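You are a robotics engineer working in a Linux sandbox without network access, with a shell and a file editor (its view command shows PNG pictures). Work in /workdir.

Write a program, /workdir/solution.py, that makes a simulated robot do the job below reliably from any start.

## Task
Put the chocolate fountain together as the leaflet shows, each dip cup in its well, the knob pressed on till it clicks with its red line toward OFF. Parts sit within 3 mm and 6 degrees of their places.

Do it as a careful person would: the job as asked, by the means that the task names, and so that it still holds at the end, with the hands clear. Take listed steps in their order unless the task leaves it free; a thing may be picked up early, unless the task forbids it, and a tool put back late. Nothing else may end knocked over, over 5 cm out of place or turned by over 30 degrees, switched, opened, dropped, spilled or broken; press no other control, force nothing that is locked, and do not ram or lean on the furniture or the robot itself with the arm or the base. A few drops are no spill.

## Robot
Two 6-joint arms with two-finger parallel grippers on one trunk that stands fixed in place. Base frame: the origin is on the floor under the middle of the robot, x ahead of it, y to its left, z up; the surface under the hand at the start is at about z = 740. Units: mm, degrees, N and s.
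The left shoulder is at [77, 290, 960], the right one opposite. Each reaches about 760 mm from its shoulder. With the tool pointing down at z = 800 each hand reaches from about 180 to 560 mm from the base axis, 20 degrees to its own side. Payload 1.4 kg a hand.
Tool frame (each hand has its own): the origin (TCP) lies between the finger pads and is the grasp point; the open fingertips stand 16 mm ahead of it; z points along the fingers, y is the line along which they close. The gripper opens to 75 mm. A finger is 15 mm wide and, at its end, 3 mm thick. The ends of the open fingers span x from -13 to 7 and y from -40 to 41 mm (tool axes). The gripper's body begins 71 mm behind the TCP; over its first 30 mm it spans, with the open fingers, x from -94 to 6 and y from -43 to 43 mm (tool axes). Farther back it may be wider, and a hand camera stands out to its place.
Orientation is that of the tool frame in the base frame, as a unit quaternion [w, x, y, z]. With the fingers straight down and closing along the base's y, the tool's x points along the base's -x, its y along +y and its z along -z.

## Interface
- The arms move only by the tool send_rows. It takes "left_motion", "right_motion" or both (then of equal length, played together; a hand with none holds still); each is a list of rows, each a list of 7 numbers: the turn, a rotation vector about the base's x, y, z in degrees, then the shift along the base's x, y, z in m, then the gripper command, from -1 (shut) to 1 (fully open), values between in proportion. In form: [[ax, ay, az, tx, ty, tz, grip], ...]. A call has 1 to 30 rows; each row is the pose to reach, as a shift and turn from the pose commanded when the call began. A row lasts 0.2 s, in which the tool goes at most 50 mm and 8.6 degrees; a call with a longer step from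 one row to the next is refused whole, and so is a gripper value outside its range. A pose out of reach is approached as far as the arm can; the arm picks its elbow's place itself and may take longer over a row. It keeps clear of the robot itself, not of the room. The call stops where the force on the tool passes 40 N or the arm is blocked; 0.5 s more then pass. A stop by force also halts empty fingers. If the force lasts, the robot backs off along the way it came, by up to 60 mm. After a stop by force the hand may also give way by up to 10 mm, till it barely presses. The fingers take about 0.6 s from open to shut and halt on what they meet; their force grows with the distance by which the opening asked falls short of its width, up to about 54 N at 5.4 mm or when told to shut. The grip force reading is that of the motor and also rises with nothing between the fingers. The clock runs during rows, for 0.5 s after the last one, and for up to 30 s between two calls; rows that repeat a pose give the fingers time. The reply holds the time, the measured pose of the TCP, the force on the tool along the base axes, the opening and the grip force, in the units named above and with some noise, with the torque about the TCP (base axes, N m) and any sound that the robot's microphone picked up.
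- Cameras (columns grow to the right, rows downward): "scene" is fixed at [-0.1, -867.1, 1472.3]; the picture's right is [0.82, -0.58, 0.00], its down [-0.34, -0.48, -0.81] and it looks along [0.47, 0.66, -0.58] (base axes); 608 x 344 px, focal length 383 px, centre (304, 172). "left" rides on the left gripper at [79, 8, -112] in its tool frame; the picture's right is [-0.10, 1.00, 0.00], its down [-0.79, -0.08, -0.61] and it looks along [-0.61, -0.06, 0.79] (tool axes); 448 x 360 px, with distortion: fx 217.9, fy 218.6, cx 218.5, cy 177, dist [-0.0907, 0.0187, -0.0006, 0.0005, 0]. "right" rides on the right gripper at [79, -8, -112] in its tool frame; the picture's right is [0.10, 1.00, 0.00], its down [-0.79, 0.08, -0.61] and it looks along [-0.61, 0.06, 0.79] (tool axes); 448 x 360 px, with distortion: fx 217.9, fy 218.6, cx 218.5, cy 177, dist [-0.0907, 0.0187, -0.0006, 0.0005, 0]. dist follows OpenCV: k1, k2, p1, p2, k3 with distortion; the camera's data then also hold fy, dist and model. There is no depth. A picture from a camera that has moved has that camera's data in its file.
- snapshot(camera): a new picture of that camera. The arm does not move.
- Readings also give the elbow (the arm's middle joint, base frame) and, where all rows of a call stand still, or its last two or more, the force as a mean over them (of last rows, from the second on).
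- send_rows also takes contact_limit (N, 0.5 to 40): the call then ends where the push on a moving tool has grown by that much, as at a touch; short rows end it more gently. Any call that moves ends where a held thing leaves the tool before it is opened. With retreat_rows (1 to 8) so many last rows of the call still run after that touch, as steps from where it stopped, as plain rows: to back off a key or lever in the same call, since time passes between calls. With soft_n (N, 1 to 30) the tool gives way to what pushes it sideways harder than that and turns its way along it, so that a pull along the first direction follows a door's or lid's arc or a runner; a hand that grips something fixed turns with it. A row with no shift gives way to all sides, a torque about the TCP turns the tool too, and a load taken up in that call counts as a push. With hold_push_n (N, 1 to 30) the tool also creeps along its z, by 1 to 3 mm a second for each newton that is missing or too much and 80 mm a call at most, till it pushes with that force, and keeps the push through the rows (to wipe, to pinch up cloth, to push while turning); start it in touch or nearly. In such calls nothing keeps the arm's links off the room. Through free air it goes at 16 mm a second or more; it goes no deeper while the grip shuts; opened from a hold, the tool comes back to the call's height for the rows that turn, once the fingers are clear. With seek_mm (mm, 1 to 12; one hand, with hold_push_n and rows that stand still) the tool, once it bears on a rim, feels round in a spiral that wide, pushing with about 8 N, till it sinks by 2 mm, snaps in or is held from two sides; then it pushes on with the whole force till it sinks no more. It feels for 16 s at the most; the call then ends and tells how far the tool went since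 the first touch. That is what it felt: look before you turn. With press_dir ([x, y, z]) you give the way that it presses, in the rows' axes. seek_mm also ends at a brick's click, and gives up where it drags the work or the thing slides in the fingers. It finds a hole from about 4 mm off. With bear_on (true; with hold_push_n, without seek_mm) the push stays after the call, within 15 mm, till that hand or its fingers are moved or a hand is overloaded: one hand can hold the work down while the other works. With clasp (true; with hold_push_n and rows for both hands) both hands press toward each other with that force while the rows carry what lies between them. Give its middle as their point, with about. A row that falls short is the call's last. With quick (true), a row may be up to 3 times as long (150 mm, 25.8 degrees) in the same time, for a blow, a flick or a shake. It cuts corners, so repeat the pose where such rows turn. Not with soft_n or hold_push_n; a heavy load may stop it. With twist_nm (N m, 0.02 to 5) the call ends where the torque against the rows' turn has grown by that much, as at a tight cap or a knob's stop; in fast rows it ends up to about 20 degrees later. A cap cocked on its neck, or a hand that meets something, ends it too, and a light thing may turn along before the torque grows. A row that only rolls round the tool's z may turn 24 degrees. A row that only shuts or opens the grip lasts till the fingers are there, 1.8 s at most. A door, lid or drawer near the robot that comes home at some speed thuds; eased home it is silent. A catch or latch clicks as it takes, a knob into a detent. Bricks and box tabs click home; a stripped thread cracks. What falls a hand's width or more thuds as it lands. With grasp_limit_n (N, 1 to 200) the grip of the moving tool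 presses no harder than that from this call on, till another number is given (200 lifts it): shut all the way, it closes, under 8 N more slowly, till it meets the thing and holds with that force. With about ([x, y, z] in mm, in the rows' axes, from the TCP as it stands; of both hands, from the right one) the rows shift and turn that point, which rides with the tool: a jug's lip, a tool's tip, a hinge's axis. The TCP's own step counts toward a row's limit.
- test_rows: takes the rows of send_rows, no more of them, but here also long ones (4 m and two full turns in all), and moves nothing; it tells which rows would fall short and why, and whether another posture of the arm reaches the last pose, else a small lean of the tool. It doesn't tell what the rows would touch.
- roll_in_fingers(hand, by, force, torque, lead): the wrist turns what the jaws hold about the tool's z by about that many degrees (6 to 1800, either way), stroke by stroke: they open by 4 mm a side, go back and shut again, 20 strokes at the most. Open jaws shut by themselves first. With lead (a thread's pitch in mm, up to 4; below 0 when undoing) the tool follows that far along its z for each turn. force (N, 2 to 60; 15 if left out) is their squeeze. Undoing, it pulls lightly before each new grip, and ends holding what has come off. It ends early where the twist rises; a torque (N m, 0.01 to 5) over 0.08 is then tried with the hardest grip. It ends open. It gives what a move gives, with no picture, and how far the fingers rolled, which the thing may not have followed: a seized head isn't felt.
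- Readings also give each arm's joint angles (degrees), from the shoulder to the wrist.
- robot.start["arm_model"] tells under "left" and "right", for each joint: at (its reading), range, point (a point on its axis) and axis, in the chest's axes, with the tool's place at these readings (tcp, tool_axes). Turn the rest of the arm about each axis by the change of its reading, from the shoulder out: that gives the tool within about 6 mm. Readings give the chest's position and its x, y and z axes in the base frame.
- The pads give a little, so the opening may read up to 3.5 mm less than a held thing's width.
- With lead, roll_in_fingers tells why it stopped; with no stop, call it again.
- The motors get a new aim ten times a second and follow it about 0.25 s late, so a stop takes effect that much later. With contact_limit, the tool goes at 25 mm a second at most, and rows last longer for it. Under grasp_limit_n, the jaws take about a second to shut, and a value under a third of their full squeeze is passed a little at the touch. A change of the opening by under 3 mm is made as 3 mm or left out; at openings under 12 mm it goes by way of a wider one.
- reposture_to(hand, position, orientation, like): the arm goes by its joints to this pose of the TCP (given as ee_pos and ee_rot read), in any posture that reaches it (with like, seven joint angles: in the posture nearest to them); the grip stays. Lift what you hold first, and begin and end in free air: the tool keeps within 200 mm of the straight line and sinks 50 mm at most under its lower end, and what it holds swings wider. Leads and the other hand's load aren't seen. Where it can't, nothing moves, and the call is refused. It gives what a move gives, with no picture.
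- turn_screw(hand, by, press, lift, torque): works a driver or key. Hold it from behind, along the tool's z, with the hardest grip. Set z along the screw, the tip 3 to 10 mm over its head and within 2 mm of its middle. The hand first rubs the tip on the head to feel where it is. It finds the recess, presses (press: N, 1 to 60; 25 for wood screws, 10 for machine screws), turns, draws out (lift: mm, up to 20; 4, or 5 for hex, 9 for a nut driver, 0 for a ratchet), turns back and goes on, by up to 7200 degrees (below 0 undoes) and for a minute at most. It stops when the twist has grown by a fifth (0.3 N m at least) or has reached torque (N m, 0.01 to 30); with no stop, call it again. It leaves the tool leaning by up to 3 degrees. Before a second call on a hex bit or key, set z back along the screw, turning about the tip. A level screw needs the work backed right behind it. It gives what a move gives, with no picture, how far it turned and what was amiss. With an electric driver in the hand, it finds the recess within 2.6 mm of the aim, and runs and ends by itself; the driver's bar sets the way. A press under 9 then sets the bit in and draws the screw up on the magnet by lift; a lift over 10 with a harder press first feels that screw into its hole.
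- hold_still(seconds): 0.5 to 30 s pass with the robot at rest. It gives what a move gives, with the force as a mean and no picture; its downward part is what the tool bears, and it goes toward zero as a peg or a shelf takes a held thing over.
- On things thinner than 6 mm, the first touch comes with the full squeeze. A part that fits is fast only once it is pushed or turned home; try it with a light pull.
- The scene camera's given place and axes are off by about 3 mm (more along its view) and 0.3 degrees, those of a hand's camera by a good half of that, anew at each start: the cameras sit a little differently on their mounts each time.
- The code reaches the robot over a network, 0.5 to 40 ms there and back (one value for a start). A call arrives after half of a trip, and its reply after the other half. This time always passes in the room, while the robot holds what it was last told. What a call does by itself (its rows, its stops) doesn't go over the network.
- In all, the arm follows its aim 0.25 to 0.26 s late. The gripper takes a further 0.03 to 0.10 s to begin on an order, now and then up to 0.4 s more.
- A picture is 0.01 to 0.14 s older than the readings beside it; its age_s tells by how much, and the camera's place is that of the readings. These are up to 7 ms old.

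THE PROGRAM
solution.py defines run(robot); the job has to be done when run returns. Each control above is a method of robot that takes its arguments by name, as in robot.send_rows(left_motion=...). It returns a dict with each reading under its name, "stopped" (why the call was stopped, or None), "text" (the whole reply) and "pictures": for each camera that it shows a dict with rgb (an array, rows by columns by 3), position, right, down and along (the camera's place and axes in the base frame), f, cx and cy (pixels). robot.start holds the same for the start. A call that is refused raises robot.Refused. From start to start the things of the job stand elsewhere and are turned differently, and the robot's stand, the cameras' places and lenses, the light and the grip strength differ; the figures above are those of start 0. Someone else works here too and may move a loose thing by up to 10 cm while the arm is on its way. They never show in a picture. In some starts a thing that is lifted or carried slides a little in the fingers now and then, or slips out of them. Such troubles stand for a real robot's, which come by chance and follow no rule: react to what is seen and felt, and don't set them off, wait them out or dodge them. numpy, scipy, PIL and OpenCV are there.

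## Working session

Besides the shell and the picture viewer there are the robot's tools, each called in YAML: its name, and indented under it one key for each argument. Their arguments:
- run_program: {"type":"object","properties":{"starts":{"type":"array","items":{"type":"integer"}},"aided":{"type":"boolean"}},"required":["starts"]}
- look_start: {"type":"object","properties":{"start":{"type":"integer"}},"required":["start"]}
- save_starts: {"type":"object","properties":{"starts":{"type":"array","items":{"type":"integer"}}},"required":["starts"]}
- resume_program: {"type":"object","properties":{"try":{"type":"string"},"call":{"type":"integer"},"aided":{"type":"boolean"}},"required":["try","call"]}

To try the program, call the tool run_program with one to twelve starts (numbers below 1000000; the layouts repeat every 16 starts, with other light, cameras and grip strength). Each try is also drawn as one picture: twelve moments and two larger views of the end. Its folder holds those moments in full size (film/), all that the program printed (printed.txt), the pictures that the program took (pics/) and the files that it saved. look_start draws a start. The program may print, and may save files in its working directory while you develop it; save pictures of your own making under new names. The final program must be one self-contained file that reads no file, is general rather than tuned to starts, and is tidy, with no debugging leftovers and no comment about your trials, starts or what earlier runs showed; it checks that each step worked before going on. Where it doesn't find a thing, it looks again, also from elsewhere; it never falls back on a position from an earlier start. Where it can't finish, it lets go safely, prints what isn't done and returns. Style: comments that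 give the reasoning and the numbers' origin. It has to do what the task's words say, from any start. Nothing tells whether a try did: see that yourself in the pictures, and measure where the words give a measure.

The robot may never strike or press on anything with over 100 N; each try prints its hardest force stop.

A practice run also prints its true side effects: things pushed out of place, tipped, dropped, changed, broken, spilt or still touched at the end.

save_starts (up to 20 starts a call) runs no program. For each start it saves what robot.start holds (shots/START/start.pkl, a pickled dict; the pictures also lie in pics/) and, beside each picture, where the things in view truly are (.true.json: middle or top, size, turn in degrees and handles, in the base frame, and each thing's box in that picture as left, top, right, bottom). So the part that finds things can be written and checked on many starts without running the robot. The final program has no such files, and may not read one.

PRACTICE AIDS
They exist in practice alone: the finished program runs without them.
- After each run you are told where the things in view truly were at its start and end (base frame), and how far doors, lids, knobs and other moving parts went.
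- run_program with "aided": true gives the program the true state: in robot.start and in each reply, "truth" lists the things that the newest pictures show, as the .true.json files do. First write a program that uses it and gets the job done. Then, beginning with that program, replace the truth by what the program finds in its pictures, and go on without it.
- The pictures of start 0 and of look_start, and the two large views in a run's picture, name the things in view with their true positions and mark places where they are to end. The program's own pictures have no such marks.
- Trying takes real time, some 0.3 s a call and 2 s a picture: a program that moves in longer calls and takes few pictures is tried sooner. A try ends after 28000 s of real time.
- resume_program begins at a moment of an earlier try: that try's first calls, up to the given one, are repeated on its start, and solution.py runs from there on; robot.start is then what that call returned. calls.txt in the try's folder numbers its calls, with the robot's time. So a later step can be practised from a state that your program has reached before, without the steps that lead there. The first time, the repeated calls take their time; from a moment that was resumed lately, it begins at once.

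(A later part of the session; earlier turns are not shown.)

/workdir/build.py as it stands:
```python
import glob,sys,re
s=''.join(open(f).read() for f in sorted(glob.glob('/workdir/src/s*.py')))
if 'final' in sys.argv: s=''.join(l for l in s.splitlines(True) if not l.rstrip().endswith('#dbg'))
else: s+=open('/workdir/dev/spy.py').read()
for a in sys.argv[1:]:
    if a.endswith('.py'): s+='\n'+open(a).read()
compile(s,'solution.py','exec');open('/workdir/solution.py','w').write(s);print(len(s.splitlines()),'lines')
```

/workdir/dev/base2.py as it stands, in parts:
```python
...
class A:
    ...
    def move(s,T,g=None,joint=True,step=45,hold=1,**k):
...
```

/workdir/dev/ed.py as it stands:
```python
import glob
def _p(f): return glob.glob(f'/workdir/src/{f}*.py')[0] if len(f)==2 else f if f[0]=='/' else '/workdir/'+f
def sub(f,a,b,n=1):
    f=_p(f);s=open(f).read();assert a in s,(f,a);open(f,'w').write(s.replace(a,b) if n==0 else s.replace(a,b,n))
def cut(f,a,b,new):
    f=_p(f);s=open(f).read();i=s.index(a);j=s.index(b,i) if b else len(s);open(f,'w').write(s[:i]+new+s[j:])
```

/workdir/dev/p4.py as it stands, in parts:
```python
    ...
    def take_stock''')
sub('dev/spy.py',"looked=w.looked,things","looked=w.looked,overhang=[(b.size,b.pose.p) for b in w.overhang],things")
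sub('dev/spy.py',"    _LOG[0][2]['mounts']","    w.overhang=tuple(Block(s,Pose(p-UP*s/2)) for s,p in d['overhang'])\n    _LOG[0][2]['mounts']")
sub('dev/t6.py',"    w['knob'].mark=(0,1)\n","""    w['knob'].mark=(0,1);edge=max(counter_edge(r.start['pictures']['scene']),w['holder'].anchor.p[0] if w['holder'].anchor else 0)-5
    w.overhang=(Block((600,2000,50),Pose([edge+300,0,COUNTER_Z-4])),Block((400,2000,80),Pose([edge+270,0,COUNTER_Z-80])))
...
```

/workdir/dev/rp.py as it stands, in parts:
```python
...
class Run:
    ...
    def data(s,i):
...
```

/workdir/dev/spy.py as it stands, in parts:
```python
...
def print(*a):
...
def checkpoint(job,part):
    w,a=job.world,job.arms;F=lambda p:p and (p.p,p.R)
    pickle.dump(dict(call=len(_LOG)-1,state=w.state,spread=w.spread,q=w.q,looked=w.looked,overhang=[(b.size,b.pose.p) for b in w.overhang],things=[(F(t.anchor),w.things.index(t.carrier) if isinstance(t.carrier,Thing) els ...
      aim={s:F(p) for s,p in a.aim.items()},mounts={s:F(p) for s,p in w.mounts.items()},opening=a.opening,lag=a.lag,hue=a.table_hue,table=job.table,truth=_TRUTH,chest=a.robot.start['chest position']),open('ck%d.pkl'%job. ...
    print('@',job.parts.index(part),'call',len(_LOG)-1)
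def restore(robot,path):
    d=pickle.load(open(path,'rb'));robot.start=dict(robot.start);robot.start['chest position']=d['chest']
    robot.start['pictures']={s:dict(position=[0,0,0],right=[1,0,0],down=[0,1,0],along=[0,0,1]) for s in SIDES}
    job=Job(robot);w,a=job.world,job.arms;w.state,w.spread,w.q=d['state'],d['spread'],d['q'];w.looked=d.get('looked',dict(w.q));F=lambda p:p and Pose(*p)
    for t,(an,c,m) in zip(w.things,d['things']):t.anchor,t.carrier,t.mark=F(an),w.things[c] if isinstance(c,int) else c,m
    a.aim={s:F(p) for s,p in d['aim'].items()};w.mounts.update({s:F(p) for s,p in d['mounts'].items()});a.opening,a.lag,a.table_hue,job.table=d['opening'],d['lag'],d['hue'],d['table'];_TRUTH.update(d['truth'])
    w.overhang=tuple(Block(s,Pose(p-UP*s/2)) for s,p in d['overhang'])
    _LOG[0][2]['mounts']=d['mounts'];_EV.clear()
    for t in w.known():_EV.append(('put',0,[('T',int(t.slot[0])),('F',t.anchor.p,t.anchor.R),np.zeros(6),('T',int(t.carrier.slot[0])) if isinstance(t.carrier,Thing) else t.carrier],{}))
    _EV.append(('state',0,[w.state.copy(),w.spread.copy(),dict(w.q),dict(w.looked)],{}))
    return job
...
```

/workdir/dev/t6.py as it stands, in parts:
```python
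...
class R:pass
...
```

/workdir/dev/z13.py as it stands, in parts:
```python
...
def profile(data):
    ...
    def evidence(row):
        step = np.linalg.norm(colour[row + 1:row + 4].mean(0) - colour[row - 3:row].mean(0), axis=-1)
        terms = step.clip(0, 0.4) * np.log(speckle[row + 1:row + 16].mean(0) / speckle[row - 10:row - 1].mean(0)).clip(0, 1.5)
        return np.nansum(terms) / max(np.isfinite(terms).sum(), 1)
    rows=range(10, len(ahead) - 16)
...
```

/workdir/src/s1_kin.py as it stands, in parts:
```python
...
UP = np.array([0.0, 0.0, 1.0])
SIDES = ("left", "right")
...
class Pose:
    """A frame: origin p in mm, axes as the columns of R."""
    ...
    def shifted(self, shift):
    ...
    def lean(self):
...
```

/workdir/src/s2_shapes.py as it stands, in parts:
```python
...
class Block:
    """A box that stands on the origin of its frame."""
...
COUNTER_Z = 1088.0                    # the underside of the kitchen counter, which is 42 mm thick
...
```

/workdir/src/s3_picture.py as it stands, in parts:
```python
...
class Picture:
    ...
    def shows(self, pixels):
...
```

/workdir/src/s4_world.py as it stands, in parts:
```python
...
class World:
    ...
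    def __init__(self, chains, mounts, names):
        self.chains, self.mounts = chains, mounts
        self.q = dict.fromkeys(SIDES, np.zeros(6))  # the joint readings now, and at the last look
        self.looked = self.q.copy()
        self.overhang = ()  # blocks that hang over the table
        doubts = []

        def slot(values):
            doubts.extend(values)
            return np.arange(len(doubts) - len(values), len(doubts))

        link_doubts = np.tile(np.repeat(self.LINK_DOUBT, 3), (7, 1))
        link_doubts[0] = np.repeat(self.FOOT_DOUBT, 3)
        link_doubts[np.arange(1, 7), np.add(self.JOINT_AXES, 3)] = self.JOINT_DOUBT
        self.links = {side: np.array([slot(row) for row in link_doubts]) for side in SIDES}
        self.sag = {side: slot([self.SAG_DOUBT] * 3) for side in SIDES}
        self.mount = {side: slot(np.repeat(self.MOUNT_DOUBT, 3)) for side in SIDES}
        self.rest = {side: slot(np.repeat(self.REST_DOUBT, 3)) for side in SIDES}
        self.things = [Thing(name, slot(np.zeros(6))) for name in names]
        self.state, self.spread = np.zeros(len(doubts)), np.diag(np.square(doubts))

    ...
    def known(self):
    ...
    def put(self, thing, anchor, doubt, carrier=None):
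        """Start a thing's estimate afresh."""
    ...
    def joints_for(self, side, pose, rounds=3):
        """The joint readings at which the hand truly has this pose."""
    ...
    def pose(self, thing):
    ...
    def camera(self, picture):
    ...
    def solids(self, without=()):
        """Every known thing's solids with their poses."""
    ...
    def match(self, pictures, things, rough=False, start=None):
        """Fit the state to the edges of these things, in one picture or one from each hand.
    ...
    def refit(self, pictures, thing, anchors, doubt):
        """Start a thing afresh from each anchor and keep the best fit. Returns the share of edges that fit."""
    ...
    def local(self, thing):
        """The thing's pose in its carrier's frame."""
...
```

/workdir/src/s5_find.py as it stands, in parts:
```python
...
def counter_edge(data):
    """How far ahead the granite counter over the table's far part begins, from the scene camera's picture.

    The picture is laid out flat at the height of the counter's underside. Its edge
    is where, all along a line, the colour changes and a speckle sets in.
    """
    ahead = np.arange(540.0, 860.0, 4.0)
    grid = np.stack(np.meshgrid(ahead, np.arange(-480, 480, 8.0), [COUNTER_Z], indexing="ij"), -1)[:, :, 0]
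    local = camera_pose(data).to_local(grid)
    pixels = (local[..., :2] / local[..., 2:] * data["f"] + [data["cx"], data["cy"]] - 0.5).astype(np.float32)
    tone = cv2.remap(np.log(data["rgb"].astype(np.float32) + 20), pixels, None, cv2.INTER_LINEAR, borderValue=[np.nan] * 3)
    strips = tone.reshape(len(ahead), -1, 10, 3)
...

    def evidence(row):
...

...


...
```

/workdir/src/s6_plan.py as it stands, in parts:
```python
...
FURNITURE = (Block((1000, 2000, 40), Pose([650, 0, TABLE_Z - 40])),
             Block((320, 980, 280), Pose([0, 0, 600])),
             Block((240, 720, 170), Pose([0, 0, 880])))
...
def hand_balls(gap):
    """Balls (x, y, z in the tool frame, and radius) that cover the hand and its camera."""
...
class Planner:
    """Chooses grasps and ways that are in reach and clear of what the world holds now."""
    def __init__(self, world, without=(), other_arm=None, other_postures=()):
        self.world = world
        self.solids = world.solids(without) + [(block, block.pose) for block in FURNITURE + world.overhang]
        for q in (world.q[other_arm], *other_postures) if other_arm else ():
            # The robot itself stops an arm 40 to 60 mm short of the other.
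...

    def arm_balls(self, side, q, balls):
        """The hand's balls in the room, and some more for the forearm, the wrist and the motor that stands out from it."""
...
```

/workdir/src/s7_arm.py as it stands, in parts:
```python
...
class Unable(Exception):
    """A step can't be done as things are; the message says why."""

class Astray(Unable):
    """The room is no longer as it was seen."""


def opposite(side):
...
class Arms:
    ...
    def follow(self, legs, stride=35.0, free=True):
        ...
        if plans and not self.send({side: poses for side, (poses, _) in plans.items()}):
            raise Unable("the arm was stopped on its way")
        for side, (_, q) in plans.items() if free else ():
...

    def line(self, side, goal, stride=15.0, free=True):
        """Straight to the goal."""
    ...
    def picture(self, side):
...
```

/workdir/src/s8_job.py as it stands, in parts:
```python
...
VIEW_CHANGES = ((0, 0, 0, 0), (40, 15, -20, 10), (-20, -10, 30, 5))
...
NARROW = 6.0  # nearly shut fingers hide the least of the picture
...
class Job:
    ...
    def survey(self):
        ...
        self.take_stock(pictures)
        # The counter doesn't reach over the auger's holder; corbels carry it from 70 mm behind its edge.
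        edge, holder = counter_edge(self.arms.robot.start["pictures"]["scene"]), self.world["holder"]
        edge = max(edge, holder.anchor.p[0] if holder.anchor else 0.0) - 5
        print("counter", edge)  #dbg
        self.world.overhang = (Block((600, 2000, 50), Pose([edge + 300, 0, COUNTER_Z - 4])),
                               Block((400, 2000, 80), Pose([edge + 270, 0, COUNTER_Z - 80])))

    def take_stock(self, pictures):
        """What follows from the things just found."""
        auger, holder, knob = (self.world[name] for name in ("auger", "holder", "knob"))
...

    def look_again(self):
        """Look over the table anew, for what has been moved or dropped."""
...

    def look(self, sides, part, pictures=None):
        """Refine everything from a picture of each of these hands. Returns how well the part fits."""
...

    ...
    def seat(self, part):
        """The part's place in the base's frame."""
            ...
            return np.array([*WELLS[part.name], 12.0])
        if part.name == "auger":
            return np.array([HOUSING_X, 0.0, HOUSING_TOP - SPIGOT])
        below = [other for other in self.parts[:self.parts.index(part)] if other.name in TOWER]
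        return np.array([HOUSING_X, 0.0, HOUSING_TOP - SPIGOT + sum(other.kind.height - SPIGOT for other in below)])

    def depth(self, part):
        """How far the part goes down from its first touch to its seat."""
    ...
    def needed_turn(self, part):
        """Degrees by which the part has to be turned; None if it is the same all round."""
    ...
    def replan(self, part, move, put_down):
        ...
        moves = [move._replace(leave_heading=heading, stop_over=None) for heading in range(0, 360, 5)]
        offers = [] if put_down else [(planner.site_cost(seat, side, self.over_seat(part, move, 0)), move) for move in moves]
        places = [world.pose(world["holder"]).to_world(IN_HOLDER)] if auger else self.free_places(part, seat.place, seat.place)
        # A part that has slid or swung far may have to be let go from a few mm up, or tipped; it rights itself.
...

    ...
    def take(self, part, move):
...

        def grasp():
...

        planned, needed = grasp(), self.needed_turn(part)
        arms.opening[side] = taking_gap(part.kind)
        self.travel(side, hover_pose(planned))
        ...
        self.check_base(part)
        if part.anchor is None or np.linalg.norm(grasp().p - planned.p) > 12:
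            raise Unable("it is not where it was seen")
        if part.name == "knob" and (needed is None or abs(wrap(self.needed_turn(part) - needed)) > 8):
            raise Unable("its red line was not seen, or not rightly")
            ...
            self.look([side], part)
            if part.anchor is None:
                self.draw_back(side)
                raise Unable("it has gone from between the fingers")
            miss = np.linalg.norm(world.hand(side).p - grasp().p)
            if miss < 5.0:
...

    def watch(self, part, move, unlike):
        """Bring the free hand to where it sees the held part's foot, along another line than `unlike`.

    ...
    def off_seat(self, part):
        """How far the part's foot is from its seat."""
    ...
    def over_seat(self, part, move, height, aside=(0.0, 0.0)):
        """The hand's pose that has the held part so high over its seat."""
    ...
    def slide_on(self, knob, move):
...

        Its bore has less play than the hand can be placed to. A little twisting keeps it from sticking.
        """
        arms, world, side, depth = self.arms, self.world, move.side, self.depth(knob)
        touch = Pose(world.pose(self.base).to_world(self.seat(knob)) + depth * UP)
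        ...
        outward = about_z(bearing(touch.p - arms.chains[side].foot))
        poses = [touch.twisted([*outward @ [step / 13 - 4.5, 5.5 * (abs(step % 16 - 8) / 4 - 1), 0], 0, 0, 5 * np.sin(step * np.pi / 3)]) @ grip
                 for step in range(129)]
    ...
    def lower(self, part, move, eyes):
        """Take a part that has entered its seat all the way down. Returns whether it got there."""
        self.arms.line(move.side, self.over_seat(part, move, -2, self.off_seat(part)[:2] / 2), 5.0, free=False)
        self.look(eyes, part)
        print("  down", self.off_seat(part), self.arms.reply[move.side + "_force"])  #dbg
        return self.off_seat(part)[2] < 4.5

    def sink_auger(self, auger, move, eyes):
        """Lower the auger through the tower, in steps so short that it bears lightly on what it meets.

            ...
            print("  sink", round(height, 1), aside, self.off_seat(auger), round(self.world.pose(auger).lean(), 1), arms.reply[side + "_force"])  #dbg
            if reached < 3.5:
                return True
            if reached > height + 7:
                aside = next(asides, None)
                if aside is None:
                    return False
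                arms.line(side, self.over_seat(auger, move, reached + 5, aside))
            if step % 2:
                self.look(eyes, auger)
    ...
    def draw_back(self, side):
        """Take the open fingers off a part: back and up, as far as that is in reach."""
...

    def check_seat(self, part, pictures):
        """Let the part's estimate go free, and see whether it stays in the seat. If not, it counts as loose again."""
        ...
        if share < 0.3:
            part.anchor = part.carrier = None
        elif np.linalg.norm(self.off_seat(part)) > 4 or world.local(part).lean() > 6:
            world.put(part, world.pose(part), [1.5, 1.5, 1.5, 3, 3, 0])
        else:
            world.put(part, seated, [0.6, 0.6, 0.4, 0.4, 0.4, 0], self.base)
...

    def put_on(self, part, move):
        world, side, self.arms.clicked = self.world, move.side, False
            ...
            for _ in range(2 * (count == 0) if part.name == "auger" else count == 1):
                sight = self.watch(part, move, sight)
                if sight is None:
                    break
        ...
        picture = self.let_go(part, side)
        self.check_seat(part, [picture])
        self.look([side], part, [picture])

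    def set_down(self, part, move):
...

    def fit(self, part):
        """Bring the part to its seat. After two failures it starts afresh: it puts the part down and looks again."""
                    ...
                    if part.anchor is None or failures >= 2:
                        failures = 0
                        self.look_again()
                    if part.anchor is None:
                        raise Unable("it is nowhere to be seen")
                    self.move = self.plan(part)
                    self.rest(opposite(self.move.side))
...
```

```bash
cd /workdir; sed -n 1,185p src/s5_find.py
```

```text
# ----------------------------------------------------------------- finding

CELL = 3.0  # mm between the places of the table that are tried
AREA = np.stack(np.meshgrid(np.arange(200, 860, CELL), np.arange(-780, 700, CELL), [TABLE_Z],
                            indexing="ij"), -1)[:, :, 0]  # all that either hand can reach, and a margin
ON_TABLE = np.array([1.0, 1.0, 0.0, 0.0, 0.0, 0.0])  # a standing thing can only be elsewhere in x and y


def table_hue(world, pictures):
    """The commonest colour on the middle of the table."""
    points = AREA[30:170:4, 100:420:4].reshape(-1, 3)
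    pixels = [picture.project(world.camera(picture), points) for picture in pictures]
    hues = np.vstack([lookup(picture.hue, at[picture.shows(at)]) for picture, at in zip(pictures, pixels)])
    hue = np.median(hues, axis=0)
    for reach in (0.15, 0.1, 0.06):
        hue = np.median(hues[np.linalg.norm((hues - hue)[:, :2], axis=1) < reach], axis=0)
    return hue


def outline_scores(picture, camera, kind, places):
    """How well a round part standing at each place explains the colours, from 0 to 1.

    Seen from the camera, each of its rings covers a disc of the table. Just inside
    the outline of these discs has to be the part's colour, just outside the table's.
    """
    rings = np.vstack([solid.corners for solid in kind.solids])
    height = camera.p[2] - places[0, 2]
    growth = height / (height - rings[:, 1])
    angles = np.linspace(0, 2 * np.pi, 20, endpoint=False)
    ways = np.c_[np.cos(angles), np.sin(angles), 0 * angles]
    away = (places - camera.p) * [1, 1, 0]
    ahead = (away @ ways.T)[..., None]
    outermost = (ahead * (growth - 1) + rings[:, 0] * growth).argmax(-1)[..., None]
    outline = places[:, None] + away[:, None] * (growth[outermost] - 1) + ways * (rings[:, 0] * growth)[outermost]
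    margin = ways * (2.4 + 0.03 * kind.radius) * np.hypot(1, ahead / height)
    outside, inside, deeper = (picture.labels_at(camera, outline + side * margin) for side in (1.2, -1, -2.2))
    own, seen = LABELS[kind.colour], (outside != UNSEEN) & (inside != UNSEEN)
    fits = (inside == own) * (0.5 + 0.5 * (deeper == own)) * (outside != own) * (0.6 + 0.4 * (outside == TABLE))
    shares = (fits * seen).sum(1) / np.maximum(seen.sum(1), 0.8 * len(ways))
    return shares if kind.colour in ("pale", "dark") else np.sqrt(shares)  # nothing else has a cup's colour


def sightings(world, picture, kind, places):
    """The places, with their scores, at which the picture seems to show a part of this kind."""
    camera = world.camera(picture)
    # Farther off, or from lower down, parts are too small or hide each other.
    range_limit = 2.2 * (camera.p[2] - TABLE_Z - 0.7 * kind.height)
    places = places[np.einsum("ij,ij->i", places - camera.p, places - camera.p) < range_limit**2]
    places = places[picture.labels_at(camera, places + [-0.6 * kind.radius, 0, 3]) == LABELS[kind.colour]]
    for y in (-0.7, 0.7):
        places = places[picture.labels_at(camera, places + [0, y * kind.radius, kind.height / 3]) != TABLE]
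    beside = places[:, None] + np.array([(0, 1, 0), (0, -1, 0), (-1, 0, 0)]) * (kind.radius + 10)
    places = places[(picture.labels_at(camera, beside) == TABLE).any(1)]
    found = []
    scores = outline_scores(picture, camera, kind, places) if len(places) else np.zeros(1)
    while scores.max() > 0.5:
        near = np.linalg.norm(places - places[scores.argmax()], axis=1) < kind.radius + 10
        top = near & (scores > scores.max() - 0.1)
        found.append((places[top].mean(0), scores.max()))
        scores[near] = 0
    return found


def vacant(world, picture, thing):
    """Whether the picture shows bare table where most of this thing should be."""
    camera, pose = world.camera(picture), world.pose(thing)
    points = pose.to_world([(x * thing.kind.radius, y * thing.kind.radius, thing.kind.height / 4)
                            for x, y in itertools.product((-0.5, -0.2, 0.2, 0.5), repeat=2)])
    labels = picture.labels_at(camera, points[~world.hidden(points, camera.p, world.solids([thing]))])
    return (labels == TABLE).sum() > len(points) / 2


def find_round_parts(world, pictures, things):
    """Put each of these things where most pictures agree that it stands, if anywhere.

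    The best supported go first, so that two parts alike in colour don't claim one place.
    """
    places = AREA.reshape(-1, 3)
    for thing in things:
        thing.anchor = thing.mark = None
    offers, solids = [], world.solids([thing for thing in world.things if thing.carrier in (None, *SIDES)])
    for kind in {thing.kind for thing in things}:
        found = [(place, score) for picture in pictures for place, score in sightings(world, picture, kind, places)
                 if not world.hidden(place[None] + kind.height / 2 * UP, world.camera(picture).p, solids)[0]]
        for place, _ in found:
            spots, scores = zip(*(other for other in found if np.linalg.norm(other[0] - place) < 15))
            offers.append((((np.array(scores) - 0.4)**2).sum(), kind, np.mean(spots, axis=0)))
    for support, kind, place in sorted(offers, key=lambda offer: -offer[0]):
        waiting = [thing for thing in things if thing.kind is kind and thing.anchor is None]
        probe = place[None] + 5 * UP
        room = min((solid.distance(pose.to_local(probe))[0] for solid, pose in world.solids()), default=np.inf)
        if waiting and support > 0.04 and room > 0.6 * kind.radius:
            world.put(waiting[0], Pose(place), 6 * ON_TABLE)
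            print(waiting[0].name[:6], round(support, 2))  #dbg


def colour_map(world, pictures, colour, height):
    """For each cell of the area, the share of the pictures that show this colour at this height."""
    votes, views = np.zeros(AREA.shape[:2], np.float32), np.full(AREA.shape[:2], 0.01, np.float32)
    for picture in pictures:
        labels = picture.labels_at(world.camera(picture), AREA + height * UP)
        votes += labels == LABELS[colour]
        views += labels != UNSEEN
    return votes / views


def find_rectangle(shares, depth, width, yaws, sides):
    """The pose at which a rectangle best covers a colour map, and a score up to 1.

    `sides` lists the outward directions of the sides along which the colour has to end.
    """
    band = max(10.0, depth / 6)  # so wide a strip inside each side is compared with one outside
    reach = int((np.hypot(depth, width) / 2 + band) / CELL)
    cells = np.moveaxis(np.mgrid[-reach:reach + 1, -reach:reach + 1], 0, -1) * CELL
    best = None, 0.0
    for yaw in yaws:
        local = cells @ about_z(yaw)[:2, :2]
        beyond = np.abs(local) - [depth / 2, width / 2]
        kernel = np.zeros(cells.shape[:2], np.float32)
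        for side in sides:
            facing = (local @ side > 0) & (beyond @ np.abs(side[::-1]) < 0)
            for sign in (1, -1):
                strip = facing & (np.abs(sign * (beyond @ np.abs(side)) - band / 2) < band / 2)
                kernel -= sign * strip / strip.sum() / len(sides)
        scores = cv2.filter2D(shares, -1, kernel, borderType=cv2.BORDER_REPLICATE)
        if scores.max() > best[1]:
            best = Pose(AREA.reshape(-1, 3)[scores.argmax()], about_z(yaw)), scores.max()
    return best


def find_square_thing(world, pictures, thing):
    """Put the base, the auger's holder or the leaflet where it shows, if anywhere."""
    around = np.array([(-1, 0), (0, 1), (0, -1), (1, 0)])
    shares = colour_map(world, pictures, thing.kind.colour, 20 if thing.name == "base" else 4)
    if thing.name == "base":
        pose, score = find_rectangle(shares, *PLATE[:2], range(-90, 90, 2), around)
    elif thing.name == "holder":
        pose, score = find_rectangle(shares, 80, 80, range(-45, 45, 5), around)
    else:  # of the leaflet only a strip along its foot is sought; it faces the robot
        pose, score = find_rectangle(shares, 30, 420, range(-30, 31, 2), around[:3])
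        pose = pose and pose @ Pose([-15, 0, 0])
    print(thing.name, round(score, 2))  #dbg
    if score < 0.2:
        return
    if thing.name == "base" and thing.anchor:  # it has been moved, but hardly turned right round
        pose = pose @ Pose([0, 0, 0], about_z(180 * (pose.R[:, 0] @ thing.anchor.R[:, 0] < 0)))
    elif thing.name == "base":  # the plate looks the same both ways round, but the housing's steel ring is off its middle
        steel = colour_map(world, pictures, "pale", HOUSING_TOP)
        apart = np.linalg.norm(AREA[:, :, None] - pose.to_world([[HOUSING_X, 0, 0], [-HOUSING_X, 0, 0]]), axis=-1)
        rings = [steel[np.abs(apart[..., way] - 13) < 5].mean() for way in (0, 1)]
        print("steel", np.round(rings, 2) * 100)  #dbg
        pose = pose @ Pose([0, 0, 0], about_z(180 * np.argmax(rings)))
    world.put(thing, pose, 6 * ON_TABLE + [0, 0, 0, 0, 0, 2])


def match_each(world, pictures, things=None, rough=False):
    """Match these things, or all, in one picture after the other. Returns the fits together."""
    total = Fit()
    for index, picture in enumerate(pictures):
        fit = world.match([picture], world.known() if things is None else things, rough)
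        total.update({(index, thing): lengths for (_, thing), lengths in fit.items()})
    return total


def find_all(world, pictures):
    """Find every thing, and the arms' errors with them.

    At first the pictures disagree by centimetres. The base is found all the same; fitting to
    it brings them near enough for the small parts, and fitting to these does the rest.
    """
    start, round_parts = world.spread.copy(), [thing for thing in world.things[3:] if thing.name != "auger"]
    for stage in range(3):
        world.spread = start.copy()  # the same pictures must not count twice
        for thing in world.things:
            thing.anchor = None
        for thing in world.things[:3 if stage else 1]:
            find_square_thing(world, pictures, thing)
        find_round_parts(world, pictures, round_parts if stage else [])
        match_each(world, pictures, rough=stage < 2)
        if HOOK: HOOK(stage)  #dbg
HOOK = None  #dbg
```

```bash
cd /workdir/dev; cat > /tmp/e.py <<'E'
from ed import *
# counter
sub('s5','return np.nansum(terms) / max(np.isfinite(terms).sum(), 1)','return np.nansum(terms) / max(np.isfinite(terms).sum(), 6)  # a few strips alone prove little')
sub('s5','''    is where, all along a line, the colour changes and a speckle sets in.
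    """
''','''    is where, all along a line, the colour changes and a speckle sets in.
    """
    if data["position"][2] < COUNTER_Z + 200:  # from its own height it shows no depth: give it much room
        return 630.0
''')
sub('s4','''        self.overhang = ()  # blocks that hang over the table
''','''        self.counter = 630.0  # x of the counter's edge
''')
sub('s6','''        self.solids = world.solids(without) + [(block, block.pose) for block in FURNITURE + world.overhang]
''','''        counter = (Block((600, 2000, 50), Pose([world.counter + 300, 0, COUNTER_Z - 4])),
                   Block((400, 2000, 80), Pose([world.counter + 270, 0, COUNTER_Z - 80])))  # its corbels begin 70 mm back
        self.solids = world.solids(without) + [(block, block.pose) for block in FURNITURE + counter]
''')
cut('s8',"        # The counter doesn't reach over","\n    def take_stock",'''        edge, holder = counter_edge(self.arms.robot.start["pictures"]["scene"]), self.world["holder"]
        self.world.counter = max(edge, holder.anchor.p[0] if holder.anchor else 0.0) - 5  # the auger stands in the open
        print("counter", self.world.counter)  #dbg
''')
sub('s7','''class Astray(Unable):''','''class Stopped(Unable):
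    """An arm has met something."""


class Astray(Unable):''')
sub('s7','raise Unable("the arm was stopped on its way")','raise Stopped("the arm was stopped on its way")')
sub('s8','''    def fit(self, part):''','''    def beware(self):
        """After a stop: if an arm is at the counter's height and near it, take the counter to begin there."""
        for side in SIDES:
            x, _, z, radius = Planner(self.world).arm_balls(side, self.world.q[side], hand_balls(50)).T
            reach = (x + radius)[np.abs(z - COUNTER_Z - 20) < radius + 40].max(initial=0.0)
            if reach > self.world.counter - 80:
                self.world.counter = min(self.world.counter, reach + 15)

    def fit(self, part):''')
sub('s8','''                    part.anchor = part.carrier = None
            if part.carrier is self.base:''','''                    part.anchor = part.carrier = None
                elif isinstance(trouble, Stopped):
                    self.beware()
            if part.carrier is self.base:''')
sub('s8','''                        failures = 0
                        self.look_again()
                    if part.anchor is None:
                        raise Unable("it is nowhere to be seen")
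''','''                        failures = 0
                        if not any(self.look_again() or part.anchor for _ in VIEW_CHANGES):
                            reason = "it is nowhere to be seen standing"
                            break
''')
# take loop
sub('s8','''            if part.anchor is None:
                self.draw_back(side)
                raise Unable("it has gone from between the fingers")
''','''            if gone():
                self.draw_back(side)
                raise Unable("it has gone from between the fingers")
''')
sub('s8','''        planned, needed = grasp(), self.needed_turn(part)
''','''        def gone():
            return part.anchor is None or np.linalg.norm(grasp().p - planned.p) > 12

        planned, needed = grasp(), self.needed_turn(part)
''')
sub('s8','''        if part.anchor is None or np.linalg.norm(grasp().p - planned.p) > 12:
            raise Unable("it is not where it was seen")
''','''        if gone():
            raise Unable("it is not where it was seen")
        planned = grasp()
''')
# knob raster
sub('s8','''        Its bore has less play than the hand can be placed to. A little twisting keeps it from sticking.
''','''        Its bore has less play than the hand can be placed to. A little twisting keeps it from sticking.
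        It trails the aim by some 3 mm, so these strokes take it from 3 mm short of the shaft to 5 mm beyond.
''')
sub('s8','step / 13 - 4.5','step / 14 - 0.7')
# lower
sub('s8','''        """Take a part that has entered its seat all the way down. Returns whether it got there."""
        self.arms.line(move.side, self.over_seat(part, move, -2, self.off_seat(part)[:2] / 2), 5.0, free=False)
''','''        """Take a part that has entered its seat all the way down. Returns whether it got there.

        It is eased toward the middle, by 2.5 mm at most, so that the play of the tower's joints doesn't add up.
        """
        off = self.off_seat(part)[:2]
        aside = off * (1 - min(1.3, 2.5 / max(np.linalg.norm(off), 0.1)))
        self.arms.line(move.side, self.over_seat(part, move, -2, aside), 5.0, free=False)
''')
# watch for any part
cut('s8','    def watch(self','        offers = []\n        for cost, pose in planner.viewpoints','''    def watch(self, side, part, unlike, postures=()):
        """Bring a free hand to where it sees the part's foot, along another line than `unlike`.

        One camera tells a part's distance only by its size. The hand keeps clear of these
        postures of the other arm. Returns the new line of sight, or None.
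        """
        world, target = self.world, self.world.pose(part).p
        self.arms.opening[side] = NARROW
        planner = Planner(world, (), opposite(side), postures)
''')
sub('s8','''                sight = self.watch(part, move, sight)
''','''                sight = self.watch(opposite(side), part, sight, [world.joints_for(side, self.over_seat(part, move, height))
                                                                 for height in np.linspace(0, self.depth(part) + 15, 4)])
''')
cut('s8','    def check_seat(self','    def put_on','''    def seems_seated(self, part, pictures, seated):
        """Let the part's estimate go free, and see whether it stays in the seat. If not, it counts as loose again."""
        world = self.world
        world.put(part, seated, np.zeros(6), self.base)
        world.match(pictures, [thing for thing in world.known() if thing is not part])
        share = world.refit(pictures, part, [seated], [2, 2, 2, 3, 3, 0])
        if share < 0.6:
            share = world.refit(pictures, part, [seated.shifted(lift * UP) for lift in (0, 4, 8, 12)], [3, 3, 2, 8, 8, 0])
        print("  check", round(share, 2), self.off_seat(part), round(world.local(part).lean(), 1))  #dbg
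        if share < 0.3:
            part.anchor = part.carrier = None
        elif np.linalg.norm(self.off_seat(part)) > 4 or world.local(part).lean() > 6:
            world.put(part, world.pose(part), [1.5, 1.5, 1.5, 3, 3, 0])
        else:
            world.put(part, seated, [0.6, 0.6, 0.4, 0.4, 0.4, 0], self.base)
        return part.carrier is self.base

    def check_seat(self, part, side, picture):
        """Taking a part off again is risky, so what one picture finds amiss has to show to the other hand too."""
        seated = part.anchor
        if not self.seems_seated(part, [picture], seated):
            self.world.put(part, seated, [2, 2, 2, 3, 3, 0], self.base)
            self.watch(opposite(side), part, self.world.camera(picture).R[:, 2])
            if not self.seems_seated(part, [self.arms.picture(side) for side in SIDES], seated):
                raise Unable("it did not stay in its seat")

''')
sub('s8','''        if part.name == "auger":
            self.sink_auger(part, move, eyes)
''','''        if part.name == "auger":
            self.sink_auger(part, move, eyes)
''')
sub('s8','''        self.check_seat(part, [picture])
        self.look([side], part, [picture])
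''','''        if part.name != "auger":  # too little of it shows now; both hands have watched it go down
            self.check_seat(part, side, picture)
        self.look([side], part, [picture])
''')
sub('s8','''            if reached < 3.5:
                return True
            if reached > height + 7:
                aside = next(asides, None)
                if aside is None:
                    return False
''','''            if reached < 3.5:
                return
            if reached > height + 7:
                aside = next(asides, None)
                if aside is None:
                    arms.line(side, self.over_seat(auger, move, self.depth(auger) + 15), 8.0)
                    raise Unable("it catches in the tower")
''')
sub('dev/spy.py',"overhang=[(b.size,b.pose.p) for b in w.overhang]","counter=w.counter")
sub('dev/spy.py',"    w.overhang=tuple(Block(s,Pose(p-UP*s/2)) for s,p in d['overhang'])","    w.counter=d['counter'] if 'counter' in d else d['overhang'][0][1][0]-300")
E
PYTHONPATH=. python3 /tmp/e.py; grep -n overhang *.py ../src/*.py | head; cat t14.py | head -50
```

```text
p4.py:7:sub('s6','self.solids = world.solids(without) + FURNITURE','self.solids = world.solids(without) + [(block, block.pose) for block in FURNITURE + world.overhang]')
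p4.py:10:        self.overhang = ()  # blocks that hang over the table
p4.py:51:        self.world.overhang = (Block((600, 2000, 50), Pose([edge + 300, 0, COUNTER_Z - 4])),
p4.py:55:sub('dev/spy.py',"looked=w.looked,things","looked=w.looked,overhang=[(b.size,b.pose.p) for b in w.overhang],things")
p4.py:56:sub('dev/spy.py',"    _LOG[0][2]['mounts']","    w.overhang=tuple(Block(s,Pose(p-UP*s/2)) for s,p in d['overhang'])\n    _LOG[0][2]['mounts']")
p4.py:58:    w.overhang=(Block((600,2000,50),Pose([edge+300,0,COUNTER_Z-4])),Block((400,2000,80),Pose([edge+270,0,COUNTER_Z-80])))
spy.py:82:    w.counter=d['counter'] if 'counter' in d else d['overhang'][0][1][0]-300
t6.py:12:    w.overhang=(Block((600,2000,50),Pose([edge+300,0,COUNTER_Z-4])),Block((400,2000,80),Pose([edge+270,0,COUNTER_Z-80])))
from t6 import *
# plan + all routes on true layouts, with a perfect robot
import io,contextlib
def sim(s):
    j=make(s);w=j.world;a=j.arms;out=[];t0=time.time();f=io.StringIO()
    def follow(legs,stride=0,free=True):
        for sd,p in legs.items():
            if p:w.q[sd]=p[-1][-1]
    a.follow=follow;a.gap=lambda sd:a.opening[sd]
    for sd in SIDES:w.q[sd]=w.joints_for(sd,j.polar_pose(sd,*REST));a.opening[sd]=NARROW
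    for part in j.parts:
        for k in range(3):
          over=None
          with contextlib.redirect_stdout(f):
            try:
                stage='plan';m=j.plan(part);side=m.side;over=m.stop_over;c=f.getvalue().splitlines()[-1].split()[1]
                stage='rest';j.rest(opposite(side))
                g=grasp_pose(part.kind,w.pose(part).p,m.take_heading,m.tilt);a.opening[side]=taking_gap(part.kind)
                stage='to';j.travel(side,hover_pose(g));a.line(side,g);a.opening[side]=part.kind.width
                w.put(part,w.hand(side).inverse()@w.pose(part),np.zeros(6),side)
                a.line(side,w.hand(side).shifted((70 if part.name=='auger' else 25)*UP))
                stage='carry';note=''
                if over is None:
                    j.travel(side,j.over_seat(part,m,j.depth(part)+15));sight=w.hand(side).R[:,2]-w.hand(side).R[:,0]
                    for _ in range({'auger':2}.get(part.name,0)):
                        sight=j.watch(part,m,sight)
                        if sight is None:note+='!nowatch';break
                    stage='down';a.line(side,j.over_seat(part,m,0));w.put(part,Pose(j.seat(part)),np.zeros(6),j.base)
                else:
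                    j.travel(side,j.hand_for(part,side,over+15*UP,m.leave_heading));a.line(side,j.hand_for(part,side,over,m.leave_heading));w.put(part,w.pose(part),np.zeros(6))
                a.opening[side]=leaving_gap(part.kind);a.line(side,hover_pose(w.hand(side)))
                if float(c)>60 or over is not None or note:out.append('%s %s%d %s%s%s'%(part.name[:4],side[0],m.tilt,c,'' if over is None else '>',note))
            except Unable as e:
                out.append('%s FAIL %s %s'%(part.name,stage,e));over=None;w.put(part,Pose(j.seat(part)),np.zeros(6),j.base)
          if over is None:break
    return '%d %.0fs '%(s,time.time()-t0)+', '.join(out)
if __name__=='__main__':
    from multiprocessing import Pool
    for r in Pool(2).imap(sim,[int(a) for a in sys.argv[1:]] or range(16,32)):print(r,flush=True)
```

```bash
cd /workdir/dev; export OMP_NUM_THREADS=1 OPENBLAS_NUM_THREADS=1; cat > /tmp/e.py <<'E'
from ed import *
sub('dev/t6.py',"w.overhang=(Block((600,2000,50),Pose([edge+300,0,COUNTER_Z-4])),Block((400,2000,80),Pose([edge+270,0,COUNTER_Z-80])))","w.counter=edge")
sub('dev/t14.py',"sight=j.watch(part,m,sight)","sight=j.watch(opposite(side),part,sight,[w.joints_for(side,j.over_seat(part,m,h)) for h in np.linspace(0,j.depth(part)+15,4)])")
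sub('s8','''                        if not any(self.look_again() or part.anchor for _ in VIEW_CHANGES):
                            reason = "it is nowhere to be seen standing"
                            break
''','''                        if not self.seek(part):
                            reason = "it is nowhere to be seen standing"
                            break
''')
sub('s8','''    def look(self, sides, part, pictures=None):''','''    def seek(self, part):
        """Look over the table from one set of places after the other, till the part shows. Returns whether it did."""
        for _ in VIEW_CHANGES:
            self.look_again()
            if part.anchor:
                return True
        return False

    def look(self, sides, part, pictures=None):''')
E
PYTHONPATH=. python3 /tmp/e.py; sed -n 1,14p t6.py; timeout 570 python3 t14.py 20 25 26 27 29 18 17 21 28 31
```

```text
from lib import *
# planner check on true layouts
import types
def debug(*a):pass
class R:pass
def make(s):
    r=R();r.start=pickle.load(open(f'../shots/{s%16}/start.pkl','rb'));j=Job(r);w=j.world;used=set()
    for n,P in truths(load(runname(s))):
        t=[t for t in w.things if t.name==n and t not in used][0];used.add(t);w.put(t,P,np.zeros(6))
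    j.table=((AREA[...,0]>235)&(AREA[...,0]<800)&(np.abs(AREA[...,1]+60)<640)).astype(np.float32)
    w['knob'].mark=(0,1);edge=max(counter_edge(r.start['pictures']['scene']),w['holder'].anchor.p[0] if w['holder'].anchor else 0)-5
    w.counter=edge
    return j
def job(s):
20 51s 
25 48s 
26 55s pink r59 193.5
27 51s 
29 72s teal r33 25.0>
18 46s knob l45 200.6
17 52s 
21 49s 
28 69s knob r30 114.2>, teal r53 93.8
31 59s 
```

```bash
cd /workdir; python3 build.py; cat dev/sm.py
```

```text
2124 lines
from lib import *
import re,os
SEAT={'knob':[(-66,0,35)],'basin':[(18,0,95)],'long sleeve':[(18,0,138)],'large tier':[(18,0,168)],'short sleeve':[(18,0,191),(18,0,237)],'medium tier':[(18,0,214)],'small tier':[(18,0,260)],'auger':[(18,0,182.5)],'crown':[(18,0,281)],**{n:[(*p,35)] for n,p in WELLS.items()}}
def summary(d):
    txt=open(d+'/out.txt').read();out=[]
    for blk in re.split(r'^@ ',txt,flags=re.M)[1:]:
        L=blk.splitlines();name=' '.join(L[1].split()[:-1]) if len(L)>1 else '?';n=lambda k:sum(l.startswith('  '+k) for l in L);ev=[]
        if n('dip')>2:ev.append('%d dips'%n('dip'))
        if n('stroke'):ev.append('%d strokes'%n('stroke'))
        if n('down')>1:ev.append('%d downs'%n('down'))
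        if n('sink')>18:ev.append('%d sinks'%n('sink'))
        un=collections.Counter(l.strip()[:60] for l in L if l.startswith(('  UNABLE','  DROPPED','  MISSING','  VACANT','STOP','  MOVED','NOT')))
        ev+=[k+(' x%d'%v if v>1 else '') for k,v in un.items()]
        ev+=[l.strip()[:70] for l in L if l.startswith('  [') and not('snap' in l and name=='knob')][:3]
        if name=='knob' and 'snap' not in blk:ev.append('NO SNAP')
        if ev:out.append('  '+name+': '+'; '.join(ev))
    if 'Traceback' in txt:out.append('  '+' | '.join(txt.strip().splitlines()[-4:])[:300])
    L=pickle.load(open(d+'/calls.pkl','rb'));last={};B=None;first=None
    for i,c in enumerate(L):
        T=c[2].get('truth') or []
        for t in T:
            if t['name']=='fountain base':B=t;first=first or t
        for t in T:
            n=TN.get(t['name'])
            if n in SEAT and B:
                P=Pose(B['centre'][:2]+[740],about_z(B['yaw']+90));o=P.to_local(t['centre'])-np.array(SEAT[n]);k=np.linalg.norm(o,axis=1).argmin()
                last[n,k]=(o[k],t['tilt'],wrap(t['yaw']-B['yaw']),i)
    bad=['%s %s t%d'%(n[:6],o.round().astype(int),t) for (n,k),(o,t,y,i) in last.items() if np.linalg.norm(o)>2.3 or t>2]
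    s='%s: %d calls %.0fs'%(os.path.basename(d),len(L),[c[2]['clock'] for c in L if 'clock' in c[2]][-1])
    if B:s+=' | knob yaw %s base moved %s %.0f | off: %s'%(last.get(('knob',0),[0,0,'?'])[2],np.subtract(B['centre'],first['centre'])[:2],B['yaw']-first['yaw'],bad)
    print('\n'.join([s]+out))
for a in sys.argv[1:]:
    for d in sorted(glob.glob('/workdir/runs/%s*'%a)):summary(d)
```

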